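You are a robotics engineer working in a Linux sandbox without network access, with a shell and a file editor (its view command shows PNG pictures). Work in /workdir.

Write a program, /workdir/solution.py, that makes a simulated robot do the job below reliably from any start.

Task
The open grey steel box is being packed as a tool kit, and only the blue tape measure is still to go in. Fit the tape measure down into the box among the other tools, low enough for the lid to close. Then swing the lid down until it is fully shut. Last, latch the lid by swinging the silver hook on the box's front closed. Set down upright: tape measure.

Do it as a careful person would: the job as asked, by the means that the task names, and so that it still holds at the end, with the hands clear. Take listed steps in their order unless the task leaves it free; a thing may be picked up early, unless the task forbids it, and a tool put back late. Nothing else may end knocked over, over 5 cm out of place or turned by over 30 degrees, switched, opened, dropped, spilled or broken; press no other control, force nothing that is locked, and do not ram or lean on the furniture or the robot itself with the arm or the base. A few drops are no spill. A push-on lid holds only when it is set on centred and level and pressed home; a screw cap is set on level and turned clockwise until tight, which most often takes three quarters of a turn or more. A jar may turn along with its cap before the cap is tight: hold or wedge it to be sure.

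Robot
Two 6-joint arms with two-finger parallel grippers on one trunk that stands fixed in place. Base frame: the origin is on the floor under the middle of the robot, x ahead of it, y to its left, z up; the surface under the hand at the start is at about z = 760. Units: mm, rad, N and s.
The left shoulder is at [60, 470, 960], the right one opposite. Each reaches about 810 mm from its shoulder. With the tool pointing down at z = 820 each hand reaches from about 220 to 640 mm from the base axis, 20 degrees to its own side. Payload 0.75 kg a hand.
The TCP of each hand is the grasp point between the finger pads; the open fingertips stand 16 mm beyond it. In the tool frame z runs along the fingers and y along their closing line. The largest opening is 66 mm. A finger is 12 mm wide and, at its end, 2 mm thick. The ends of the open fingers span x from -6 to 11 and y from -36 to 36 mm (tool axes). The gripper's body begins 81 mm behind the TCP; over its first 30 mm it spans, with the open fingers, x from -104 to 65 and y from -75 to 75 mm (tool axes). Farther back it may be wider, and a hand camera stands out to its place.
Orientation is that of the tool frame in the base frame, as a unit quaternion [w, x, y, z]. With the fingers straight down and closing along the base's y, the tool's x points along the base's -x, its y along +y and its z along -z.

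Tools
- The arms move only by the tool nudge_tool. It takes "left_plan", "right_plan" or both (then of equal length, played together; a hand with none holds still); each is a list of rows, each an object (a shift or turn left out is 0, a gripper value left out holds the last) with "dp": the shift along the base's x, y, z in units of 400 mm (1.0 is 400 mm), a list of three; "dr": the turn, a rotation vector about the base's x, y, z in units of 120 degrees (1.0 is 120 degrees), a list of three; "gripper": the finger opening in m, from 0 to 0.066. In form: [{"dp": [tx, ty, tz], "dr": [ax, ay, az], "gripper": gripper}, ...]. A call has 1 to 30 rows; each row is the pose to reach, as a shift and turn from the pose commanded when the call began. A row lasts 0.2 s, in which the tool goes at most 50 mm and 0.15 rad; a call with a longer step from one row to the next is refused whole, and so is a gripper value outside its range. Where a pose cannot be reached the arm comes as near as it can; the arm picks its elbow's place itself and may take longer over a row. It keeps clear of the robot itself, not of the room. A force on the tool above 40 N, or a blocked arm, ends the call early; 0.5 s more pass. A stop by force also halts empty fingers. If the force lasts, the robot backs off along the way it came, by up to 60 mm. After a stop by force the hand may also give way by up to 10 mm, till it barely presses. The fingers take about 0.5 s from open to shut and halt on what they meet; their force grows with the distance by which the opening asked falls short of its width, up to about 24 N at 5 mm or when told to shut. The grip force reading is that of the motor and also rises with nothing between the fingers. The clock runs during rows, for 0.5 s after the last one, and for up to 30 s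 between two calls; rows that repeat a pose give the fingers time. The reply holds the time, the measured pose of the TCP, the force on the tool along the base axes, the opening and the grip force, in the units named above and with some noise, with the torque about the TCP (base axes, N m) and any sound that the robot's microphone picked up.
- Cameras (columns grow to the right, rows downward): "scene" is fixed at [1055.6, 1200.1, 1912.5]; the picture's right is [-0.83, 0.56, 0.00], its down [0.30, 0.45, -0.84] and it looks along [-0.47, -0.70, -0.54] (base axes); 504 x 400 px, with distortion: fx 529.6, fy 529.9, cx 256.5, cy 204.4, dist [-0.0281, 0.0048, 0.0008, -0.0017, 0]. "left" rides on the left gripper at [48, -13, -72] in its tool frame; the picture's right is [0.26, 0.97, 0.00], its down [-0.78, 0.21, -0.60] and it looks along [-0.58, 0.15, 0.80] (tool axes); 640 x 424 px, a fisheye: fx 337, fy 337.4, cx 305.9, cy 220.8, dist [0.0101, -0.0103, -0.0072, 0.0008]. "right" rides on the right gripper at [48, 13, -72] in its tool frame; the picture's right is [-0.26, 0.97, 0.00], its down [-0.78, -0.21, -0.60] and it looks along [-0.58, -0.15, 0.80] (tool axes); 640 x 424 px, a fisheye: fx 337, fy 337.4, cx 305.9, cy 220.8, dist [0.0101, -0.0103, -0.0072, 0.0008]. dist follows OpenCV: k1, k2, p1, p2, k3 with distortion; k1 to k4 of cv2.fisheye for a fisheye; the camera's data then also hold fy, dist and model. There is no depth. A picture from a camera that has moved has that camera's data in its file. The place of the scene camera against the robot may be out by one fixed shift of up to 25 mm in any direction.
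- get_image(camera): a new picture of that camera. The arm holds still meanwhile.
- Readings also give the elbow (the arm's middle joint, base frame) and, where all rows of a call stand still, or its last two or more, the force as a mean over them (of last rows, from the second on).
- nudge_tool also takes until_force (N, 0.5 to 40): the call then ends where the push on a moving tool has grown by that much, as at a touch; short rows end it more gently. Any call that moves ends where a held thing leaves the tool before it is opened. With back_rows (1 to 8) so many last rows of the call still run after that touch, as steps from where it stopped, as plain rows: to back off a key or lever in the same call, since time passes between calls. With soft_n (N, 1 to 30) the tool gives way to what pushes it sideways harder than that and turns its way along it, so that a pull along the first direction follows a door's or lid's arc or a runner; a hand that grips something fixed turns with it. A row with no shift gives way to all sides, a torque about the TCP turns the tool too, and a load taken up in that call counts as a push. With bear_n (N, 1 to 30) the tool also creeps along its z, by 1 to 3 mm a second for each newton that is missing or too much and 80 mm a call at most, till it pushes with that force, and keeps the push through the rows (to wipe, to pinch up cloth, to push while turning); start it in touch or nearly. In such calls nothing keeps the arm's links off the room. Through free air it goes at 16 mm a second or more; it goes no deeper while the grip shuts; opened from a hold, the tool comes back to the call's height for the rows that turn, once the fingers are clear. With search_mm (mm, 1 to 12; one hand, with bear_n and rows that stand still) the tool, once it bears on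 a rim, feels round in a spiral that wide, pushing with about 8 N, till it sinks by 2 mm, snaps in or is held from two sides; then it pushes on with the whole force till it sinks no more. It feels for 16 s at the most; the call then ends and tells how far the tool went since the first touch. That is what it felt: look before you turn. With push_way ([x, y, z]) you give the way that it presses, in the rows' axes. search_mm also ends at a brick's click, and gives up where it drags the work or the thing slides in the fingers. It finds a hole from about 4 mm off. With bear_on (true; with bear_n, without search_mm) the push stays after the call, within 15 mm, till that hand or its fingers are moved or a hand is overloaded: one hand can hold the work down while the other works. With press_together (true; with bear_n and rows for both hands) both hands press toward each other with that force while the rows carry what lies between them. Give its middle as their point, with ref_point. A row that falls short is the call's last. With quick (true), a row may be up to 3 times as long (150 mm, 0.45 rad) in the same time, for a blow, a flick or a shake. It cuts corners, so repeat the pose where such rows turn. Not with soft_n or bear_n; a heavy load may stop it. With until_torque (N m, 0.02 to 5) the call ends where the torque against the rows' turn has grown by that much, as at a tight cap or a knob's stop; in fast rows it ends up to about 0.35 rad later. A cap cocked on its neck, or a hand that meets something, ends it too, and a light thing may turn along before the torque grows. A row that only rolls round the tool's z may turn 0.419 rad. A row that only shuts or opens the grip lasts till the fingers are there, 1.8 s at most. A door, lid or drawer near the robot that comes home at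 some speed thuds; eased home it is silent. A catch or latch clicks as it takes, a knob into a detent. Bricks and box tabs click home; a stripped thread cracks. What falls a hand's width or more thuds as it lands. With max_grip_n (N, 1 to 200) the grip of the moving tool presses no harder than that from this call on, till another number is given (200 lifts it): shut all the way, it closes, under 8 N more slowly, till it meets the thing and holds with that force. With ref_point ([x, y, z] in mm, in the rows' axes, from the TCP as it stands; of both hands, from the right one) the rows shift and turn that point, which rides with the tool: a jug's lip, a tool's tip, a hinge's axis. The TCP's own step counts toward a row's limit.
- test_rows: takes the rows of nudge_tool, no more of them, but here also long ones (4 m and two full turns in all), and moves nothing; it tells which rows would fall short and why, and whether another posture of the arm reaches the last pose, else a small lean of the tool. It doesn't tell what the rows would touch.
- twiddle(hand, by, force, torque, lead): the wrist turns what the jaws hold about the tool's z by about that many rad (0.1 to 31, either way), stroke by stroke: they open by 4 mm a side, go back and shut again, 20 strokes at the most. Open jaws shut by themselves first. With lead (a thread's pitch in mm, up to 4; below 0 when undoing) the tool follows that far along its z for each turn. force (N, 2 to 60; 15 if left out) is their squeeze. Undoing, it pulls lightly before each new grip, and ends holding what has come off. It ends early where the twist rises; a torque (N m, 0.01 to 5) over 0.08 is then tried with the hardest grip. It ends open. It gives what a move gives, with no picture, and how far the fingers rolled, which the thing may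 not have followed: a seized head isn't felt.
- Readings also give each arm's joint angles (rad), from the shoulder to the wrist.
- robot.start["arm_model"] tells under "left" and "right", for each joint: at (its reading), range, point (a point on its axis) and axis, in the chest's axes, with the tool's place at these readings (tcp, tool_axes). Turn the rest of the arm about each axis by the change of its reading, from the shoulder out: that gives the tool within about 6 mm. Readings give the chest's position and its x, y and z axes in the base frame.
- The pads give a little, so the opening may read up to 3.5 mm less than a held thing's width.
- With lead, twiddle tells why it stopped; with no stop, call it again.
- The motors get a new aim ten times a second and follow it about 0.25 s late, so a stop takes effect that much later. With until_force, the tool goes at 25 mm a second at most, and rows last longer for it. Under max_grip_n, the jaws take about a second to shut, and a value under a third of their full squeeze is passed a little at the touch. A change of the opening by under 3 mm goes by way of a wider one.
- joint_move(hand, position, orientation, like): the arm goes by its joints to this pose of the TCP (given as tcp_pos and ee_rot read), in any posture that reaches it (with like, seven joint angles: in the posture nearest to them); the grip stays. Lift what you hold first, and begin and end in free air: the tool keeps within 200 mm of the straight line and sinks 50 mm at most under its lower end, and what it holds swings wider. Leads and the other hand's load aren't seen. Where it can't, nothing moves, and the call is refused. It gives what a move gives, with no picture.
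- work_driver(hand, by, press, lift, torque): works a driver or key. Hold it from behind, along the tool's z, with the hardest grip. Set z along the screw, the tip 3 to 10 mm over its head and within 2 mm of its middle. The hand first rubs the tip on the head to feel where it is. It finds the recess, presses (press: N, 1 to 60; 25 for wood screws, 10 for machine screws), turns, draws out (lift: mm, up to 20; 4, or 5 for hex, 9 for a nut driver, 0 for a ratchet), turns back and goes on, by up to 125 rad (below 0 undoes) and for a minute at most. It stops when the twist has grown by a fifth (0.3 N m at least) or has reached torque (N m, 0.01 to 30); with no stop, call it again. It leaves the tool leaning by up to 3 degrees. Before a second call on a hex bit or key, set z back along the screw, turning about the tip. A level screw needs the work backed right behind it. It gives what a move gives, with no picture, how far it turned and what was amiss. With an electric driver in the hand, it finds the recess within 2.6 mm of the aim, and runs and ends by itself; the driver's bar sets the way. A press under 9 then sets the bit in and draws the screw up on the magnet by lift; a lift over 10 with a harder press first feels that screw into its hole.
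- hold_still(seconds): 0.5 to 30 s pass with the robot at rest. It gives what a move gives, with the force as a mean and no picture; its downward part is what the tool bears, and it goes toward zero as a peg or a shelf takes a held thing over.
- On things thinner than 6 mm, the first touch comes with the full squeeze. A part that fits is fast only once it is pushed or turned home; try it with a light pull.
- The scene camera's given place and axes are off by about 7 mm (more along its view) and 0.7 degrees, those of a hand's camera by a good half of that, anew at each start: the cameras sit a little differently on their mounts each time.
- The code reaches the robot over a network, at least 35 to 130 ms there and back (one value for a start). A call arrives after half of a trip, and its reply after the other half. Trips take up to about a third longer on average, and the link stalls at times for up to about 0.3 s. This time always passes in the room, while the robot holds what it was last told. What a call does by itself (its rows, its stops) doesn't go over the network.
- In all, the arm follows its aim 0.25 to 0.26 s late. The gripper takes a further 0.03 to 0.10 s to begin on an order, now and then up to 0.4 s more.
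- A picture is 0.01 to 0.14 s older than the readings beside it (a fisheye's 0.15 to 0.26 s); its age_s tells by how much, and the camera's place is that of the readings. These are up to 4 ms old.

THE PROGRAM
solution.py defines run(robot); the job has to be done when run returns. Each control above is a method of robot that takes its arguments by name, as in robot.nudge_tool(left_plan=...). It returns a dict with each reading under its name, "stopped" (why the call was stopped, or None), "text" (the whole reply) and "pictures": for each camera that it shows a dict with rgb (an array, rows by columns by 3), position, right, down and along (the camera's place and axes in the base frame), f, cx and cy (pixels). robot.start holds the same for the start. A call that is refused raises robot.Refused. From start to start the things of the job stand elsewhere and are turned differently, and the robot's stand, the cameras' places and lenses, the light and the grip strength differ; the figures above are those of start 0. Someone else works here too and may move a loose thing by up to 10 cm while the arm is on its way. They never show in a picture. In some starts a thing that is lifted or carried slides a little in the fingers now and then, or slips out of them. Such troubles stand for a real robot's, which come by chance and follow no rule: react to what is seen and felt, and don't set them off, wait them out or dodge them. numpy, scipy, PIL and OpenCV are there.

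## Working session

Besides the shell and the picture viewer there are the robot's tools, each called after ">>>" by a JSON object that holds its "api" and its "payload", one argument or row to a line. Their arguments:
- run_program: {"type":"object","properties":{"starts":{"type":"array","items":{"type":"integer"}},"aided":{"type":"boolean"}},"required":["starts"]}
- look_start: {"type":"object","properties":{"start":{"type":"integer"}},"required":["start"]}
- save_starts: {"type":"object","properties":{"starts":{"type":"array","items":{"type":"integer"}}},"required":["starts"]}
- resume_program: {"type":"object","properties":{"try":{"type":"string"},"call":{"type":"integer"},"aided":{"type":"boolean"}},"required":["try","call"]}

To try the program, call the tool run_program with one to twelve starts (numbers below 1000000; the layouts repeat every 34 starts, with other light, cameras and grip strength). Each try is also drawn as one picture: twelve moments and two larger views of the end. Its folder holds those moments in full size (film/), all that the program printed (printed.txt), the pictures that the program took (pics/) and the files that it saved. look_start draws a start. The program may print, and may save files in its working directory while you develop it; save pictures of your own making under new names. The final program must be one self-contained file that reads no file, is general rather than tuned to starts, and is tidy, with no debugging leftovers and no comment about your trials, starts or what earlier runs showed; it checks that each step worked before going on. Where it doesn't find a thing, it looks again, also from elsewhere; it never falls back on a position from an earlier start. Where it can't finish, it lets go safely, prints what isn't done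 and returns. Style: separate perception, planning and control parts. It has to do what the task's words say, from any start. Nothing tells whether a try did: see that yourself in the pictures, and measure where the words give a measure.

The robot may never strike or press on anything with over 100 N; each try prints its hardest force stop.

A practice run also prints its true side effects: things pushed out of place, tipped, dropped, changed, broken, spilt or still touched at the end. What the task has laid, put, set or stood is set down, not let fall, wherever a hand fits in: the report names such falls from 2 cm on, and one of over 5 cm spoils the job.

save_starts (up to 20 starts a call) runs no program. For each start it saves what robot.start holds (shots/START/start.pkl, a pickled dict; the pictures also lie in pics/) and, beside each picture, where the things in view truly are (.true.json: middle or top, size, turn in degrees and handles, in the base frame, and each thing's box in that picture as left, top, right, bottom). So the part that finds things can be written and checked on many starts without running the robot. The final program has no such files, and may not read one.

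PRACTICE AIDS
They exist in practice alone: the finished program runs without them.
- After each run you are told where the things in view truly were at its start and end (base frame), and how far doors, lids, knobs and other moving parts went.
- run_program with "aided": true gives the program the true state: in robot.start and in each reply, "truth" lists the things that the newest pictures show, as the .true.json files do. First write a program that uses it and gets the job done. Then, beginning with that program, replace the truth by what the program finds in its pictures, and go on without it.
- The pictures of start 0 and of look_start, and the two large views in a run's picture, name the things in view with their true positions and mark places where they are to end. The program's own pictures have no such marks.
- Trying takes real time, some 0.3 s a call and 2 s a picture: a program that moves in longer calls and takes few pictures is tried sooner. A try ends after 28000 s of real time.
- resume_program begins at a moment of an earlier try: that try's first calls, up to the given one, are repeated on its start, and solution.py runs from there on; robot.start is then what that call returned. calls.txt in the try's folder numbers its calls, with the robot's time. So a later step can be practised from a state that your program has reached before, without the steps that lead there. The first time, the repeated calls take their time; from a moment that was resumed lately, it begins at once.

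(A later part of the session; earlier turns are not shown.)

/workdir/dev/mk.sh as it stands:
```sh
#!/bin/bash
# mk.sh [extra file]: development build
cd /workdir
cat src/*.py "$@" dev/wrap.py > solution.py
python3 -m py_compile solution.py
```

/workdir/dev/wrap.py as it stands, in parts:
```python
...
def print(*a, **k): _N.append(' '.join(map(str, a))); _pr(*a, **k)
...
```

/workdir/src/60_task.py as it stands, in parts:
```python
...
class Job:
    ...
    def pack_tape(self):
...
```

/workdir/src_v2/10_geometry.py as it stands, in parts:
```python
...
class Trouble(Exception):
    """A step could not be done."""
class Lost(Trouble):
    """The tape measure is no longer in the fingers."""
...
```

```bash
cd /workdir; python3 dev/st.py 031 | cut -c1-260
```

```text
031_start0 T[352, 261, 793] set(28s) T[377, 107, 797] held [20, 19, 18, 18] 
031_start5 T[269, 131, 793] set(31s) T[330, 19, 797] held [16, 17, 17, 16] 
031_start12 T[359, 296, 793] SLIP(4.2s z120) T[356, 299, 793] SLIP(4.2s z136) T[354, 301, 793] set(28s) T[328, 105, 797] held [20, 23, 21, 22, 22, 21] 
031_start14 T[330, 145, 793] set(34s) T[349, -35, 797] held [18, 18, 19, 18] 
031_start19 T[308, 354, 793] set(30s) T[358, 67, 797] held [18, 22, 23, 23] 
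031_start28 T[284, 396, 793] set(28s) T[288, 178, 797] held [18, 18, 19, 19] 
031_start52 T[289, 285, 793] SLIP(4.3s z144) T[283, 282, 793] set(33s) T[374, 101, 797] held [20, 20, 21, 20, 20] 
031_start60 T[493, 205, 793] set(39s) T[335, -7, 797] held [19, 21, 22, 22] 
031_start61 T[472, 302, 793] set(28s) T[355, 42, 797] held [19, 27, 28, 29] 
031_start75 T[298, 374, 793] set(29s) T[379, 58, 797] held [20, 28, 32, 33] 
031_start84 T[275, 349, 793] set(30s) T[327, 105, 797] held [20, 29, 31, 31] 
031_start85 T[390, 275, 793] set(33s) T[328, 113, 797] held [22, 22, 21, 21] 
```

```bash
cd /workdir; cat > dev/e12.py <<'EOF'

_run0=run
def run(robot):
    t=robot.start['truth']; t=t['things'] if isinstance(t,dict) else t; c=[x for x in t if x['name']=='tape measure'][0]['centre']
    mode={352:'repick',533:'hold',267:'lid',269:'hook',411:'repick'}[int(c[0])]; print(mode)
    def boom(*a,**k): raise Trouble('injected')
    if mode=='repick':
        p=Job.place_tape
        def place_tape(self,arm,spot):
            Job.place_tape=p; p(self,arm,spot+(6,-14,0)); raise Lost('pretend')
        Job.place_tape=place_tape; job=Job(robot); job.pack_tape(); return
    if mode=='hold': Job.set_down=boom
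    if mode=='lid': Job.ease_lid_home=boom
    if mode=='hook':
        global read_hook; read_hook=lambda *a: None
    _run0(robot)
EOF
bash dev/mk.sh dev/e12.py
```

```text
(no output)
```

>>> {"api": "run_program", "payload": {
  "starts": [0,6,2,3,5],
  "aided": true
}}

```text
start 0: the program ran to its end; ended at 133 s after 87 calls; force stops 0; side effects: none; picture: runs/032_start0/film.png
truly, at the start (base frame, mm): tape measure middle [352.0, 261.0, 793.0], turned 120.0 degrees; safe box top [420.0, 0.0, 764.0], turned -90.0 degrees; battery box lid middle [568.0, 1.0, 980.0], turned to 105.0 degrees (shut 0.0, open 105.0); battery box hook middle [311.0, -26.0, 857.0], turned to 70.0 degrees (shut 0.0, open 70.0); sanding block middle [400.0, 410.0, 775.0], turned -90.0 degrees
truly, at the end (base frame, mm): tape measure middle [374.0, 106.0, 797.0], turned 90.0 degrees; safe box top [420.0, 0.0, 764.0], turned -90.0 degrees; battery box lid middle [568.0, 1.0, 980.0], turned to 105.0 degrees (shut 0.0, open 105.0); battery box hook middle [311.0, -26.0, 857.0], turned to 70.0 degrees (shut 0.0, open 70.0); torch middle [420.0, 90.0, 786.0], turned -90.0 degrees; steel battery box middle [420.0, 0.0, 821.0], turned -90.0 degrees; stubby screwdriver middle [463.0, 55.0, 780.0], turned -90.0 degrees; spring clamp middle [442.0, -106.0, 776.0], turned -90.0 degrees; sanding block middle [400.0, 410.0, 775.0], turned -90.0 degrees; plug adapter middle [631.0, 147.0, 764.0], turned -75.0 degrees; pliers middle [635.0, 17.0, 768.0], turned -8.0 degrees
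truly, parts that move: battery box lid turns from 0 (shut) to 105 (open) degrees: 105 at the start, 105 to 105 on the way, 105 at the end; battery box hook turns from 0 (shut) to 70 (open) degrees: 70 at the start, 70 to 70 on the way, 70 at the end
repick
Looking again: pretend.

start 6: the program ran to its end; ended at 524 s after 254 calls; force stops 0; side effects: tape measure tipped; tape measure was dropped, not set down; tape measure was let fall 8 cm into its place; picture: runs/032_start6/film.png
truly, at the start (base frame, mm): tape measure middle [411.0, 210.0, 793.0], turned -14.0 degrees; safe box top [322.0, -93.0, 764.0], turned -89.0 degrees; battery box lid middle [470.0, -88.0, 980.0], turned to 105.0 degrees (shut 0.0, open 105.0); battery box hook middle [214.0, -121.0, 857.0], turned to 70.0 degrees (shut 0.0, open 70.0); sanding block middle [350.0, 360.0, 775.0], turned -90.0 degrees; black propeller middle [611.0, -347.0, 874.0], turned -134.0 degrees; motor bell middle [627.0, -363.0, 874.0], turned to 0.0 degrees (shut 0.0, open 360.0)
truly, at the end (base frame, mm): tape measure middle [339.0, 242.0, 776.0], turned -38.0 degrees; safe box top [322.0, -96.0, 764.0], turned -89.0 degrees; battery box lid middle [470.0, -92.0, 980.0], turned to 105.0 degrees (shut 0.0, open 105.0); battery box hook middle [214.0, -124.0, 857.0], turned to 70.0 degrees (shut 0.0, open 70.0); sanding block middle [341.0, 364.0, 775.0], turned -97.0 degrees; torch middle [321.0, -6.0, 786.0], turned -89.0 degrees; solder reel middle [555.0, 385.0, 779.0], turned -90.0 degrees; stubby screwdriver middle [364.0, -40.0, 780.0], turned -89.0 degrees; steel battery box middle [322.0, -96.0, 821.0], turned -89.0 degrees; black propeller middle [611.0,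 -347.0, 874.0], turned -134.0 degrees; motor bell middle [627.0, -363.0, 874.0], turned to 0.0 degrees (shut 0.0, open 360.0)
truly, parts that move: battery box lid turns from 0 (shut) to 105 (open) degrees: 105 at the start, 105 to 105 on the way, 105 at the end; battery box hook turns from 0 (shut) to 70 (open) degrees: 70 at the start, 70 to 70 on the way, 70 at the end; motor bell turns from 0 (shut) to 360 (open) degrees: 0 at the start, 0 to 0 on the way, 0 at the end; hot air switch slides from 0 (shut) to 10 (open) mm: 0 at the start, 0 to 0 on the way, 0 at the end
repick
Looking again: the tape measure slipped out of the fingers.
Looking again: the tape measure slipped out of the fingers.
Looking again: the tape measure slipped out of the fingers.
Looking again: the tape measure slipped out of the fingers.
Looking again: the tape measure slipped out of the fingers.
Traceback (most recent call last):
  File "solution.py", line 1582, in run
    try: _run(_L)
         ~~~~^^^^
  File "solution.py", line 1526, in run
    Job.place_tape=place_tape; job=Job(robot); job.pack_tape(); return
                                               ~~~~~~~~~~~~~^^
  File "solution.py", line 1414, in pack_tape
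    raise Trouble("the tape measure kept slipping")
<run_path>.Trouble: the tape measure kept slipping

start 2: the program ran to its end; ended at 81 s after 37 calls; force stops 0; side effects: none; picture: runs/032_start2/film.png
truly, at the start (base frame, mm): tape measure middle [533.0, 333.0, 793.0], turned -141.0 degrees; safe box top [470.0, 0.0, 764.0], turned -90.0 degrees; battery box lid middle [618.0, 1.0, 980.0], turned to 105.0 degrees (shut 0.0, open 105.0); battery box hook middle [361.0, -26.0, 857.0], turned to 70.0 degrees (shut 0.0, open 70.0); sanding block middle [450.0, 410.0, 775.0], turned -90.0 degrees
truly, at the end (base frame, mm): tape measure middle [536.0, 337.0, 793.0], turned -141.0 degrees; safe box top [470.0, 0.0, 764.0], turned -90.0 degrees; battery box lid middle [618.0, 1.0, 980.0], turned to 105.0 degrees (shut 0.0, open 105.0); battery box hook middle [361.0, -26.0, 857.0], turned to 70.0 degrees (shut 0.0, open 70.0); sanding block middle [450.0, 410.0, 775.0], turned -90.0 degrees; solder reel middle [655.0, 435.0, 779.0], turned -90.0 degrees; plug adapter middle [681.0, 147.0, 764.0], turned -75.0 degrees; torch middle [470.0, 90.0, 786.0], turned -90.0 degrees; stubby screwdriver middle [513.0, 55.0, 780.0], turned -90.0 degrees; iron's cord middle [808.0, 353.0, 772.0]; heat-proof soldering slab top [800.0, 438.0, 766.0], turned -90.0 degrees; cross screwdriver middle [820.0, 213.0, 775.0], turned 3.0 degrees; soldering iron middle [868.0, 280.0, 803.0], turned 0.0 degrees; flux pen middle [851.0, 428.0, 773.0], turned 6.0 degrees; iron cradle middle [855.0, 280.0, 788.0], turned 0.0 degrees; steel battery box middle [470.0, 0.0, 821.0], turned -90.0 degrees
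truly, parts that move: battery box lid turns from 0 (shut) to 105 (open) degrees: 105 at the start, 105 to 105 on the way, 105 at the end; battery box hook turns from 0 (shut) to 70 (open) degrees: 70 at the start, 70 to 70 on the way, 70 at the end; hot air switch slides from 0 (shut) to 10 (open) mm: 0 at the start, 0 to 0 on the way, 0 at the end
hold
Stopped: injected. Not done: standing the tape measure in the box, shutting the lid, latching the hook.

start 3: the program ran to its end; ended at 133 s after 60 calls; force stops 0; side effects: none; picture: runs/032_start3/film.png
truly, at the start (base frame, mm): tape measure middle [267.0, 380.0, 793.0], turned -81.0 degrees; safe box top [370.0, 0.0, 764.0], turned -90.0 degrees; battery box lid middle [518.0, 1.0, 980.0], turned to 105.0 degrees (shut 0.0, open 105.0); battery box hook middle [261.0, -26.0, 857.0], turned to 70.0 degrees (shut 0.0, open 70.0); sanding block middle [350.0, 410.0, 775.0], turned -90.0 degrees
truly, at the end (base frame, mm): tape measure middle [327.0, 110.0, 797.0], turned -89.0 degrees; safe box top [370.0, 0.0, 764.0], turned -90.0 degrees; battery box lid middle [518.0, 1.0, 980.0], turned to 105.0 degrees (shut 0.0, open 105.0); battery box hook middle [261.0, -26.0, 857.0], turned to 70.0 degrees (shut 0.0, open 70.0); solder reel middle [555.0, 435.0, 779.0], turned -90.0 degrees; plug adapter middle [581.0, 147.0, 764.0], turned -75.0 degrees; soldering iron middle [768.0, 280.0, 803.0], turned 0.0 degrees; iron's cord middle [708.0, 353.0, 772.0]; cross screwdriver middle [720.0, 213.0, 775.0], turned 3.0 degrees; sanding block middle [350.0, 410.0, 775.0], turned -90.0 degrees; iron cradle middle [755.0, 280.0, 788.0], turned 0.0 degrees; stubby screwdriver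 middle [413.0, 55.0, 780.0], turned -90.0 degrees; heat-proof soldering slab top [700.0, 438.0, 766.0], turned -90.0 degrees; torch middle [370.0, 90.0, 786.0], turned -90.0 degrees; flux pen middle [751.0, 428.0, 773.0], turned 6.0 degrees; pliers middle [585.0, 17.0, 768.0], turned -8.0 degrees
truly, parts that move: battery box lid turns from 0 (shut) to 105 (open) degrees: 105 at the start, 12.6 to 105 on the way, 105 at the end; battery box hook turns from 0 (shut) to 70 (open) degrees: 70 at the start, 70 to 70 on the way, 70 at the end
lid
Stopped: injected. Not done: shutting the lid, latching the hook.

start 5: the program ran to its end; ended at 208 s after 96 calls; force stops 0; side effects: none; picture: runs/032_start5/film.png
truly, at the start (base frame, mm): tape measure middle [269.0, 131.0, 793.0], turned -172.0 degrees; safe box top [370.0, -100.0, 764.0], turned -90.0 degrees; battery box lid middle [518.0, -99.0, 980.0], turned to 105.0 degrees (shut 0.0, open 105.0); battery box hook middle [261.0, -126.0, 857.0], turned to 70.0 degrees (shut 0.0, open 70.0); sanding block middle [350.0, 310.0, 775.0], turned -90.0 degrees; black propeller middle [611.0, -397.0, 874.0], turned -134.0 degrees; motor bell middle [627.0, -413.0, 874.0], turned to 0.0 degrees (shut 0.0, open 360.0)
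truly, at the end (base frame, mm): battery box lid middle [369.0, -95.0, 904.0], turned to -0.0 degrees (shut 0.0, open 105.0); battery box hook middle [262.0, -102.0, 880.0], turned to 0.0 degrees (shut 0.0, open 70.0); steel battery box middle [370.0, -96.0, 821.0], turned -91.0 degrees; pliers middle [585.0, -83.0, 768.0], turned -8.0 degrees; sanding block middle [350.0, 310.0, 775.0], turned -90.0 degrees; plug adapter middle [581.0, 47.0, 764.0], turned -75.0 degrees
truly, parts that move: battery box lid turns from 0 (shut) to 105 (open) degrees: 105 at the start, -0 to 105 on the way, -0 at the end; battery box hook turns from 0 (shut) to 70 (open) degrees: 70 at the start, -0 to 70 on the way, 0 at the end; motor bell turns from 0 (shut) to 360 (open) degrees: 0 at the start, 0 to 0 on the way, 0 at the end
hook
Stopped: the hook does not show as closed. Not done: latching the hook.
```

```bash
cd /workdir; ls; ls runs | tail -20; python3 dev/st.py 032 2>&1 | tail -30; cat runs/032_start6/notes.txt | cut -c1-220 | head -150
```

```text
__pycache__
dev
pics
runs
shots
solution.py
src
src_v1
src_v2
start0
viz
030_start97
030_start98
030_start99
031_start0
031_start12
031_start14
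031_start19
031_start28
031_start5
031_start52
031_start60
031_start61
031_start75
031_start84
031_start85
032_start0
032_start2
032_start3
032_start5
032_start6
032_start0 T[352, 261, 793] set(29s) T[386, 98, 797] set(34s) T[374, 106, 797] held [19, 18, 18, 18, 18, 22, 20, 21] 
032_start2 T[533, 333, 793] set(46s) held [20, 20, 20, 19] ['Stopped: injected. Not done: standing the tape measure in the box, shu']
032_start3 T[267, 380, 793] set(31s) T[327, 110, 797] held [20, 20, 20, 21] ['Stopped: injected. Not done: shutting the lid, latching the hook.']
032_start5 T[269, 131, 793] set(33s) T[328, 12, 797] held [22, 25, 24, 24] ['Stopped: the hook does not show as closed. Not done: latching the hook']
032_start6 T[411, 210, 793] SLIP(6.9s z245 thud) T[392, 155, 776] T[394, 160, 788] T[374, 245, 861] T[374, 253, 776] T[288, 224, 776] T[292, 229, 790] T[358, 254, 858] T[361, 257, 776] T[361, 256, 787] T[378, 230, 870] T[378, 232, 793] SLIP(5.1s z154 thud) T[378, 273, 776] T[377, 271, 787] T[321, 218, 776] T[319, 220, 787] T[301, 224, 776] T[309, 222, 789] T[284, 231, 776] T[291, 233, 789] T[345, 245, 852] T[339, 242, 776] held [32, 11, 11, 12, 12, 16, 19, 18, 16, 16, 14, 12, 13, 16] 
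repick
1: box [327.1 -97.4 758.5 1.2]
3: track_box 0.66 0.67 [0.4 0.4 0.0 -0.0 0.0 0.1]
4: sight 0.68 268 [329.4 -87.6 765.1 1.2] [0.0 -0.0 0.0 -1.3 -1.7 4.3]
4: spot [-42.0 112.1 4.0] 0.01
6: sight 0.70 331 [324.8 -88.8 763.6 1.2] [0.0 0.0 0.0 -1.2 -1.5 4.5]
6: find_tape [414.5 215.1 764.4 -14.4] 0.14 0.51
6: grasp merit 11.81 (66, 0, True, 0)
9: sight 0.94 20 [324.8 -88.8 763.6 1.2] [0.0 0.0 0.0 -1.2 -1.5 4.5]
9: track [412.2 211.3 764.3 -14.9] 0.59
13: sight 0 0 [324.8 -88.8 763.6 1.2] [0.0 0.0 0.0 -1.2 -1.5 4.5]
13: track [411.5 210.2 764.2 -15.0] 0.61
16: at grasp [-1.0 0.3 -1.3 -0.1 0.3 -0.1]
19: track [0.5 -0.5 65.4 -180.0] 0.50
19: held [3.7 -0.7 32.1] 3.18 32.90
  [21] time_s: 41.5 heard: thud
  [22] time_s: 42.3 stopped in row 1 (left hand): the held thing left the tool; the commanded pose is now the measured one
Looking again: the tape measure slipped out of the fingers.
25: sight 0.70 206 [321.7 -90.1 761.9 1.2] [0.0 0.0 0.0 -0.9 -1.3 4.7]
25: find_tape [402.8 189.3 777.9 -18.2] 90.07 0.58
25: now [87.0 277.6 15.9 -19.4] 90.00  box [322.0, -93.0]  lid 105.0 hook 70.0
27: sight 0.64 261 [320.9 -93.4 759.3 1.2] [0.0 0.0 0.0 -0.7 -1.9 4.4]
27: grasp merit 3.93 (66, 11, False, 8)
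30: sight 0.66 135 [321.4 -92.0 761.1 1.2] [0.0 0.0 0.0 -0.5 -0.6 4.8]
30: track [402.0 188.3 777.4 -17.3] 0.29
34: sight 0.83 24 [321.4 -92.0 761.1 1.2] [0.0 0.0 0.0 -0.5 -0.6 4.8]
34: track [401.8 187.6 776.8 -15.9] 0.34
38: at grasp [-2.8 -0.5 3.3 -0.4 -0.1 -1.1]
42: track [50.7 0.7 5.0 89.6] 0.35
42: held [17.8 -0.5 11.1] -100.55 64.90
43: clearing [374.3 247.5 761.1]
43: set down merit 35.56 False
45: sight 0.83 108 [323.8 -93.1 761.0 1.2] [0.0 0.0 0.0 0.1 -0.7 5.5]
45: track [49.6 0.5 6.7 89.8] 0.36
45: held [16.4 -0.8 10.7] -96.82 64.90
45: set down merit 37.12 False
47: creep [-2.0 -1.0 -2.6 -0.5 -0.1 0.2]
48: creep [1.9 0.3 -4.4 0.3 -0.1 -0.5]
49: creep [-1.7 -1.2 -8.2 -0.2 0.4 0.3]
50: creep [-1.0 0.9 -10.8 0.1 -0.2 -0.4]
51: creep [1.3 -1.4 -12.7 -0.1 -0.5 0.3]
52: creep [0.0 -0.3 -14.2 -0.2 0.4 0.2]
53: creep [0.3 -0.1 -14.6 0.4 -0.1 -0.4]
54: creep [1.1 -0.9 -14.8 -0.3 -0.2 -0.1]
55: down [78.8 367.7 15.8 -41.6] 89.54
61: sight 0.66 231 [324.8 -93.8 761.7 1.2] [0.0 0.0 0.0 -0.9 -0.9 4.6]
61: find_tape [397.2 281.1 778.4 -41.4] 89.96 0.46
61: now [80.3 373.3 16.7 -42.6] 90.00  box [322.0, -96.0]  lid 105.0 hook 70.0
63: sight 0.64 258 [325.3 -96.2 759.0 1.2] [0.0 -0.0 0.0 -0.7 -2.0 4.7]
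63: grasp merit 8.10 (66, 11, True, 28)
66: sight 0 0 [325.3 -96.2 759.0 1.2] [0.0 -0.0 0.0 -0.7 -2.0 4.7]
66: track [399.7 284.7 781.0 -41.7] 0.56
70: sight 0 0 [325.3 -96.2 759.0 1.2] [0.0 -0.0 0.0 -0.7 -2.0 4.7]
70: track [393.8 293.2 782.0 -40.8] 0.00
70: find_tape [312.6 251.8 778.9 -40.9] 90.30 0.50
72: grasp merit 5.89 (66, 11, False, 4)
75: sight 0.70 76 [325.9 -93.2 762.2 1.2] [0.0 -0.0 0.0 -1.0 -1.2 5.2]
75: track [310.8 251.6 778.0 -40.7] 0.43
77: sight 0.96 28 [325.9 -93.2 762.2 1.2] [0.0 -0.0 0.0 -1.0 -1.2 5.2]
77: track [310.0 250.9 777.1 -39.6] 0.39
81: at grasp [-0.5 1.1 -0.9 0.4 -0.0 0.0]
85: track [49.6 0.6 14.3 90.1] 0.36
85: held [16.2 -0.9 12.1] -86.29 65.30
86: clearing [360.1 255.6 762.2]
86: set down merit 35.08 False
88: sight 0.97 28 [325.9 -93.2 762.2 1.2] [0.0 -0.0 0.0 -1.0 -1.2 5.2]
88: track [49.7 0.2 13.6 90.1] 0.38
88: held [16.3 -1.2 11.7] -86.74 65.30
88: set down merit 35.65 False
90: creep [0.9 2.1 -2.9 0.1 0.1 0.0]
91: creep [-2.3 0.5 -7.8 0.3 0.6 -0.0]
92: creep [1.8 -0.6 -8.9 -0.3 -0.2 -0.0]
93: creep [1.0 -1.3 -11.2 -0.1 -0.6 -0.5]
94: creep [-1.1 -0.1 -12.7 0.0 0.2 0.1]
95: creep [-0.3 0.6 -13.3 0.2 0.1 0.1]
96: creep [0.5 0.4 -13.5 -0.1 -0.1 0.5]
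97: down [63.5 375.4 14.4 -40.9] 89.66
103: sight 0.71 272 [325.6 -93.7 762.2 1.2] [0.0 -0.0 -0.0 -1.0 -1.1 4.8]
103: find_tape [385.2 283.7 778.7 -43.2] 89.98 0.47
103: now [67.5 376.1 16.5 -44.4] 90.00  box [322.0, -96.0]  lid 105.0 hook 70.0
105: sight 0.67 260 [326.2 -97.1 759.8 1.2] [0.0 0.0 0.0 -0.5 -1.9 4.9]
105: grasp merit 8.11 (66, 11, True, 28)
108: sight 0 0 [326.2 -97.1 759.8 1.2] [0.0 0.0 0.0 -0.5 -1.9 4.9]
108: track [387.0 289.7 780.9 -41.3] 0.54
112: sight 0 0 [326.2 -97.1 759.8 1.2] [0.0 0.0 0.0 -0.5 -1.9 4.9]
112: track [385.1 285.8 780.5 -40.7] 0.52
114: at grasp [0.0 1.6 -0.2 0.3 -0.3 -0.0]
118: track [-40.3 -0.9 31.3 -90.1] 0.40
118: held [-10.5 0.4 15.9] 62.77 64.80
119: clearing [379.2 232.7 759.8]
119: set down merit 34.80 True
123: sight 0.74 26 [326.2 -97.1 759.8 1.2] [0.0 0.0 0.0 -0.5 -1.9 4.9]
123: track [-41.6 -0.8 37.9 -90.0] 0.40
123: held [-13.7 0.6 19.3] 56.30 62.80
123: set down merit 39.32 True
125: creep [0.7 0.1 -2.3 -0.1 -0.0 0.0]
126: creep [0.2 0.1 -2.8 -0.4 -0.3 0.1]
127: creep [2.0 -0.2 -3.5 -0.2 -0.4 -0.1]
128: down [63.6 330.8 8.5 -41.5] 6.44
134: sight 0.70 199 [324.3 -95.9 760.1 1.2] [0.0 0.0 0.0 -0.7 -1.4 4.7]
134: find_tape [379.0 234.1 760.8 -41.1] 0.07 0.56
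134: now [61.6 328.8 0.8 -42.3] 0.00  lid 105.0 hook 70.0
134: grasp merit 11.96 (66, 0, True, 0)
137: sight 0.88 24 [324.3 -95.9 760.1 1.2] [0.0 0.0 0.0 -0.7 -1.4 4.7]
137: track [378.6 234.8 761.7 -41.3] 0.56
141: sight 0.94 11 [324.3 -95.9 760.1 1.2] [0.0 0.0 0.0 -0.7 -1.4 4.7]
141: track [377.4 233.7 763.1 -41.5] 0.54
143: at grasp [-1.3 -0.9 -0.3 -0.0 0.3 0.1]
146: track [-1.7 -0.8 51.4 179.8] 0.43
146: held [1.5 -0.7 18.0] 3.10 31.60
  [147] time_s: 303.4 heard: thud stopped in row 7 (left hand): the held thing left the tool; the commanded pose is now the measured one
Looking again: the tape measure slipped out of the fingers.
150: sight 0.69 210 [324.1 -94.4 760.5 1.2] [0.0 0.0 0.0 -0.8 -1.0 5.0]
150: find_tape [348.5 264.0 777.3 -68.3] 90.02 0.61
150: now [31.9 357.8 16.8 -69.5] 90.00  box [322.0, -96.0]  lid 105.0 hook 70.0
152: sight 0.65 269 [325.6 -96.8 758.9 1.2] [0.0 0.0 0.0 -0.6 -1.8 4.9]
152: grasp merit 8.43 (66, 11, True, 28)
155: sight 0 0 [325.6 -96.8 758.9 1.2] [0.0 0.0 0.0 -0.6 -1.8 4.9]
155: track [351.2 257.7 777.3 -66.1] 0.47
159: sight 0 0 [325.6 -96.8 758.9 1.2] [0.0 0.0 0.0 -0.6 -1.8 4.9]
159: track [350.5 258.9 777.0 -65.0] 0.46
163: at grasp [0.1 0.7 0.3 0.4 -0.0 0.1]
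167: track [46.8 0.1 31.6 -89.8] 0.40
167: held [17.3 1.5 15.6] -61.55 64.80
168: clearing [378.5 242.7 758.9]
168: set down merit 32.42 True
172: sight 0.08 1 [325.6 -96.8 758.9 1.2] [0.0 0.0 0.0 -0.6 -1.8 4.9]
172: track [47.7 0.2 33.9 -89.7] 0.00
172: held [17.3 1.5 15.6] -61.55 64.70
172: set down merit 38.33 True
  [173] time_s: 360.1 stopped in row 1 (left hand): the held thing left the tool; the commanded pose is now the measured one
Looking again: the tape measure slipped out of the fingers.
177: sight 0.66 221 [325.0 -95.0 760.6 1.2] [0.0 -0.0 0.0 -0.5 -1.2 5.0]
177: find_tape [353.7 213.8 777.1 -102.1] 89.96 0.52
177: now [35.2 308.2 16.6 -103.3] 90.00  box [322.0, -96.0]  lid 105.0 hook 70.0
179: sight 0.67 276 [325.5 -96.6 758.7 1.2] [0.0 0.0 0.0 -0.6 -1.9 4.8]
179: grasp merit 8.56 (66, 11, True, 28)
182: sight 0.59 35 [331.6 -96.1 758.4 1.2] [-0.0 0.0 0.0 -1.7 -0.2 4.2]
182: track [360.9 216.5 778.1 -101.2] 0.62
186: sight 0 0 [331.6 -96.1 758.4 1.2] [-0.0 0.0 0.0 -1.7 -0.2 4.2]
186: track [360.3 214.9 778.8 -101.3] 0.52
188: at grasp [2.3 0.7 1.4 0.2 -0.3 -0.2]
192: track [-41.5 -1.0 29.3 -89.9] 0.30
192: held [-11.6 0.4 14.1] 62.99 65.10
  [193] time_s: 407.3 stopped in row 6 (left hand): the held thing left the tool; the commanded pose is now the measured one
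Looking again: the tape measure slipped out of the fingers.
197: sight 0.72 295 [329.5 -93.9 760.9 1.2] [0.0 0.0 0.0 -1.0 -1.5 5.4]
197: find_tape [338.0 227.1 777.7 -90.5] 89.96 0.58
197: now [15.2 320.8 16.8 -91.7] 90.00  box [322.0, -96.0]  lid 105.0 hook 70.0
199: sight 0.68 261 [327.6 -97.5 759.7 1.2] [0.0 -0.0 0.0 -0.5 -2.0 5.0]
```

```bash
cd /workdir; cat src/60_task*
```

```text
# ----------------------------------------------------------------------------
# The job
# ----------------------------------------------------------------------------

class Job:
    def __init__(self, robot):
        self.robot = robot
        self.left, self.right = Arm(robot, "left"), Arm(robot, "right")
        self.box = None
        self.box_in_scene = None
        self.box_surveyed = False
        self.lid = LID_OPEN

    # Looking and moving

    def scene(self):
        return View(self.robot.get_image(camera="scene")["pictures"]["scene"])

    def locate_box(self, arm):
        """Find the box with the scene camera, or else with a hand's camera from high above the table."""
        for y in (None, None, 150, 0):
            if y is not None:
                arm.follow([vantage(arm, np.array([400, y, TABLE]), turn(Z, -90 * arm.sign) @ DOWN, 540)])
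            self.box = self.box_in_scene = find_box(self.scene() if y is None else arm.look(), self.lid)
            if self.box is not None:
                note('box', self.box)
                return
        raise Trouble("the box was not found")

    def watch_box(self):
        """Follow the box if the scene camera shows that it has been moved."""
        moved = track_box(self.scene(), self.box_in_scene, self.lid)
        if moved is not None:
            self.box = offset(self.box, difference(moved, self.box_in_scene))
            self.box_in_scene = moved
            self.left.seen_box = self.right.seen_box = False

    def align(self, arm, view, doubt, hook=None):
        """Correct the box's place and the hand's turn by a hand's picture; tells whether it shows the box."""
        around = copy(view)
        if arm.held is not None:
            around.ignore(place(arm.pose @ arm.held, TAPE_BULK[::3]))
        doubt, trials = (doubt, 5000) if arm.seen_box else (spread(15, 3.5), 20000)
        fit = box_model(self.lid, hook).fit(around, self.box, doubt, arm.pose[:3, 3], trials)
        shown = fit.share > 0.42 and fit.matched > 35
        if shown:
            hand = inverse(fit.pose) @ arm.pose
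            if not self.box_surveyed:
                self.box = shifted(self.box, arm.read[:3, 3] - place(self.box, hand[:3, 3]))
            arm.error = difference(self.box @ hand, arm.read)
            arm.seen_box = True
            view.camera = arm.pose @ arm.mount
        note('sight', fit.share, int(fit.matched), self.box, arm.error, log=dict(camera=view.camera, box=self.box, lid=self.lid, tool=arm.pose))
        return shown

    def sight(self, arm, doubt=spread(4, 1.2), hook=None):
        view = arm.look()
        self.align(arm, view, doubt, hook)
        return view

    def travel(self, arm, target, seed=None, pace=FAST):
        goal = arm.joints_for(target, arm.posture_for(target) if seed is None else seed)
        if goal is None:
            raise Trouble(f"a pose is out of the {arm.side} arm's reach")
        self.travel_to(arm, goal, pace)

    def travel_to(self, arm, goal, pace=FAST):
        things = Block(self.box, (-500, -900, -50), (500, 900, TAPE_HEIGHT))
        for stop in plan_route(arm, goal, obstacles(self.box, self.lid) + [things]):
            arm.swing(stop, pace)
        if arm.held is None:
            arm.mark()

    def approach(self, arm, target, seed=None, pace=FAST, hook=None):
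        """Go to a pose that depends on the box, until the hand's picture shows that it is there."""
        for lift in (0, 0, 15, 30, 0):
            self.travel(arm, shifted(target(), lift * Z), seed, pace)
            self.watch_box()
            view = arm.look()
            if not self.align(arm, view, spread(7, 2.5), hook):
                arm.seen_box = False
            elif apart(arm.pose, target()) < 35 + lift:
                return view
        raise Trouble(f"the {arm.side} hand's camera does not show the box where it is expected")

    def vantage(self, arm, point, distance):
        return vantage(arm, place(self.box, point), along_box(arm, self.box), distance)

    def view_of(self, arm, point, distance):
        """Look along the box at a point given in its frame."""
        self.travel(arm, self.vantage(arm, point, distance))
        return self.sight(arm, spread(6, 2))

    # The tape measure

    def choose_spot(self, arm):
        for x, y, distance in ((-45, 110, 330), (-30, 80, 290), (0, 20, 360), (30, 110, 330)):
            view = self.approach(arm, lambda: self.vantage(arm, (x, y, FLOOR), distance))
            spot, clutter = plan_spot(arm, self.box, ground_clutter(view, self.box))
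            note('spot', spot, clutter)
            if clutter < 0.08:
                return spot
        raise Trouble("no free place was found in the box")

    def survey_table(self, arm, tape):
        y = np.clip(place(inverse(self.box) @ tape, TAPE_HUB)[1], 470, 560)
        return ground_clutter(self.view_of(arm, (0, y, 0), 400), self.box, tape)

    def in_box(self, point):
        return (np.abs(place(inverse(self.box), point)[:2]) < (BOX_X, BOX_Y)).all()

    def tape_in(self, view, attitudes=ANY_ATTITUDE):
        return find_tape(without_box(view, self.box, self.lid, TAPE_HEIGHT + 3), self.box[2, 3] + 1, attitudes)

    def search_tape(self, arm, near=None, attitudes=ANY_ATTITUDE):
        """Look for the tape measure near a point, then all over the table and in the box."""
        looks = [(-20, 330, 400), (-20, 470, 400), (-110, 260, 330), (80, 260, 330), (0, 600, 400), (-30, 60, 330)]
        if near is not None:
            looks.insert(0, (*place(inverse(self.box), near)[:2], 320))
        for x, y, distance in looks:
            tape = self.tape_in(self.view_of(arm, (x, y, TAPE_HUB[2]), distance), attitudes)
            if tape is not None:
                return tape
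        raise Trouble("the tape measure was not found")

    def follow_tape(self, arm, tape):
        view = self.sight(arm)
        found = track_tape(view, tape, spread((6, 6, 2), (1, 1, 5)))
        return self.tape_in(view) if found is None else settled(found)

    def reach_tape(self, arm, tape):
        """Bring the open fingers around the tape measure, looking again on the way; returns its pose and the grasp."""
        for _ in range(5):
            grasp = plan_grasp(arm, tape, obstacles(self.box, self.lid))
            self.travel(arm, leaned(arm, backed(grasp.entry(tape), 100), grasp.entry(tape)[:3, 3]))
            arm.grip(grasp.opening)
            for last in (False, True):
                seen = self.follow_tape(arm, tape)
                if seen is None or apart(seen, tape) > 14:
                    break
                tape = seen
                arm.settle(backed(grasp.entry(tape), 42))
                if last:
                    arm.follow([grasp.entry(tape)], SLOW)
                    note('at grasp', difference(arm.pose, grasp.entry(tape)))
                    if grasp.slide:
                        arm.follow([tape @ shifted(grasp.grip, -8 * Z)], 3)
                    return tape, grasp
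            arm.retrace()
            tape = self.search_tape(arm, tape[:3, 3]) if seen is None else seen
        raise Trouble("the tape measure kept moving")

    def check_hold(self, arm, view):
        """Update how the tape measure sits in the fingers."""
        if not arm.holds():
            raise Lost("the tape measure is not in the fingers")
        in_hand = copy(view)
        in_hand.camera = arm.mount
        found = track_tape(in_hand, arm.held, spread((4, 1, 4), (1, 7, 1)))
        if found is not None:
            arm.held = found
        note('held', place(arm.held, TAPE_HUB), np.degrees(np.arctan2(arm.held[0, 2], -arm.held[2, 2])), arm.opening)

    def pick_tape(self, arm, tape):
        """Grip the tape measure and lift it clear; returns the pose that it had, and the grasp."""
        tape, grasp = self.reach_tape(arm, tape)
        arm.grip(0)
        arm.held = grasp.held()
        arm.follow([backed(arm.pose, 15)], SLOW)
        self.check_hold(arm, arm.look())
        clear = backed(arm.pose, 50)
        lift = 85 if is_upright(tape) or self.in_box(tape[:3, 3]) else 25
        arm.follow([clear, leaned(arm, shifted(clear, lift * Z))])
        return tape, grasp

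    def set_down(self, arm, opening):
        """Lower the tape measure until it is borne, and let go; returns its pose."""
        if not arm.creep(-Z, 25):
            raise Trouble("nothing came to bear the tape measure")
        if not arm.holds():
            raise Lost("the tape measure is not in the fingers")
        tape = arm.pose @ arm.held
        note('down', inverse(self.box) @ tape, between(tape[:3, 2], Z))
        arm.grip(opening)
        arm.held = None
        return tape

    def turn_tape(self, arm, tape, grasp, clutter):
        """Set a fallen tape measure on its foot, or else on its side, from where the next grasp can."""
        standing = grasp.stands_it_up()
        clearing = plan_clearing(self.box, clutter, tape, standing)
        note('clearing', clearing)

        def above(height):
            return shifted(plan_set_down(arm, clearing, standing, obstacles(self.box, self.lid)), height * Z)

        self.travel(arm, above(80), pace=STEADY)
        self.check_hold(arm, self.sight(arm, spread(6, 2)))
        arm.follow([above(12)], GENTLE)
        tape = self.set_down(arm, FULL_OPENING)
        free = shifted(arm.pose, grasp.slide * tape[:3, 2])
        arm.follow([free, backed(free, 60)], SLOW)

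    def place_tape(self, arm, spot):
        """Stand the tape measure on a spot of the box's floor; returns its pose."""
        def above(height):
            return hold_over(arm, self.box, spot + height * Z)

        self.check_hold(arm, self.approach(arm, lambda: above(RIM + 22), pace=STEADY))
        for height in (RIM + 12, RIM - 20, 55, 10):
            arm.follow([above(height)], GENTLE)
            arm.settle(above(height), 2.5)
            note('above', height, difference(arm.pose, above(height)))
            if 10 < height < RIM:
                self.check_hold(arm, self.sight(arm))
        return self.set_down(arm, RELEASE_OPENING)

    def rise(self, arm):
        """Take the empty hand up until it is clear of the box."""
        arm.held = None
        start = arm.pose
        lift = self.box[2, 3] + RIM + 60 - start[2, 3]
        arm.mark()
        if lift > 35 and self.in_box(start[:3, 3]):
            arm.follow([backed(start, 35), leaned(arm, shifted(start, lift * Z), axis=self.box[:3, 0])], GENTLE)
        elif lift > 35:
            arm.follow([leaned(arm, shifted(start, lift * Z))], GENTLE)
        arm.grip(FULL_OPENING)
        arm.mark()

    def pack_tape(self):
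        arm = self.left
        self.locate_box(arm)
        spot = self.choose_spot(arm)
        tape = self.search_tape(arm, attitudes=STANDING)
        for _ in range(9):
            clutter = None if is_upright(tape) else self.survey_table(arm, tape)
            placed = False
            try:
                tape, grasp = self.pick_tape(arm, tape)
                if is_upright(tape):
                    tape, placed = self.place_tape(arm, spot), True
                else:
                    self.turn_tape(arm, tape, grasp, clutter)
            except Lost as mishap:
                print(f"Looking again: {mishap}.")
            left_at = arm.pose[:3, 3]
            self.rise(arm)
            tape = self.search_tape(arm, left_at)
            note('now', inverse(self.box) @ tape, between(tape[:3, 2], Z), tr())
            if placed and is_upright(tape) and self.in_box(tape[:3, 3]):
                self.box_surveyed = True
                return
        raise Trouble("the tape measure kept slipping")

    # The lid

    def swing_lid(self, arm):
        """Take the lid between the fingers at its side and lower it until it is just ajar."""
        astride = LID_OPEN - 7.5
        self.approach(arm, lambda: fork_pose(self.box, astride, -70, FULL_OPENING), FORK_POSTURE)
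        arm.settle(fork_pose(self.box, astride, -25, FULL_OPENING), 3)
        self.sight(arm)
        arm.follow([fork_pose(self.box, astride, 30, FULL_OPENING)], GENTLE)
        arm.grip(FORK_OPENING)
        arm.follow([fork_pose(self.box, angle, 30, FORK_OPENING) for angle in range(100, 50, -4)], GENTLE)
        arm.grip(FULL_OPENING)
        arm.follow([fork_pose(self.box, angle, 32, FULL_OPENING, min(FORK_SLOPE, 46 - angle))
                    for angle in range(46, 13, -4)], GENTLE)
        self.lid = 12
        self.sight(arm, spread(7, 2.5))
        note(tr())

    def ease_lid_home(self, arm):
        """Rest the lower finger on the rim and draw it out, so that the lid slides down its slope."""
        arm.follow([fork_pose(self.box, 8, 24, FULL_OPENING, FORK_SLOPE)], SLOW)
        if not arm.creep(-Z, 30):
            raise Trouble("the finger did not meet the box's rim")
        note('rest', place(inverse(self.box) @ arm.pose, (2, 36, 16)), arm.opening)
        outward = self.box[:3, 1]
        arm.follow([shifted(arm.pose, 33 * outward)], 1.5)
        self.lid = 0
        arm.mark()
        arm.follow([shifted(arm.pose, 50 * outward + 30 * Z)], GENTLE)
        arm.mark()

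    def shut_lid(self):
        arm = self.left
        for _ in range(3):
            if self.lid == LID_OPEN:
                self.swing_lid(arm)
                self.ease_lid_home(arm)
            else:
                arm.follow([backed(arm.pose, 20)], GENTLE)
            angle = read_lid(self.sight(arm), self.box)
            note(tr())
            if angle == 0:
                self.travel_to(arm, arm.home)
                return
            self.lid = self.lid if angle is None else angle
        raise Trouble("the lid does not show as shut")

    # The hook

    def latch(self):
        arm, angle = self.right, HOOK_OPEN
        rotation, entry = plan_push(arm, self.box)

        def ready(distance):
            return backed(hook_push(self.box, rotation, entry, 0)[0], distance)

        self.approach(arm, lambda: ready(130), PUSH_POSTURE, hook=angle)
        for overshoot in (4, 7, 10):
            arm.settle(ready(50), 3)
            self.sight(arm, hook=angle)
            arm.settle(ready(35), 2)
            poses = hook_push(self.box, rotation, entry, overshoot)
            arm.follow(poses[:1], SLOW)
            note('entry', difference(arm.pose, poses[0]), rotation[:, 1], entry)
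            arm.follow(poses[1:], 4)
            note('pushed', difference(arm.pose, poses[-1]))
            clear = hook_push(self.box, rotation, entry, -8)[-1]
            arm.follow([clear, backed(clear, 50)], SLOW)
            arm.mark()
            angle = read_hook(self.sight(arm, hook=0), self.box)
            note(tr())
            if angle is not None and angle <= 2:
                arm.follow([backed(clear, 110)])
                self.travel_to(arm, arm.home)
                return
        raise Trouble("the hook does not show as closed")

    # Giving up

    def let_go(self):
        """Go back the way that led into the work, which also puts a held tape measure back."""
        for arm in (self.left, self.right):
            try:
                arm.retrace()
            except (Trouble, self.robot.Refused) as trouble:
                print(f"The {arm.side} hand could not go back: {trouble}.")


def run(robot):
    job = Job(robot)
    steps = [(job.pack_tape, "standing the tape measure in the box"), (job.shut_lid, "shutting the lid"),
             (job.latch, "latching the hook")]
    for done, (step, _) in enumerate(steps):
        try:
            step()
        except (Trouble, robot.Refused) as trouble:
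            print(f"Stopped: {trouble}. Not done: {', '.join(name for _, name in steps[done:])}.")
            job.let_go()
            return
    print("The tape measure stands in the box, the lid is shut and the hook is closed.")
```

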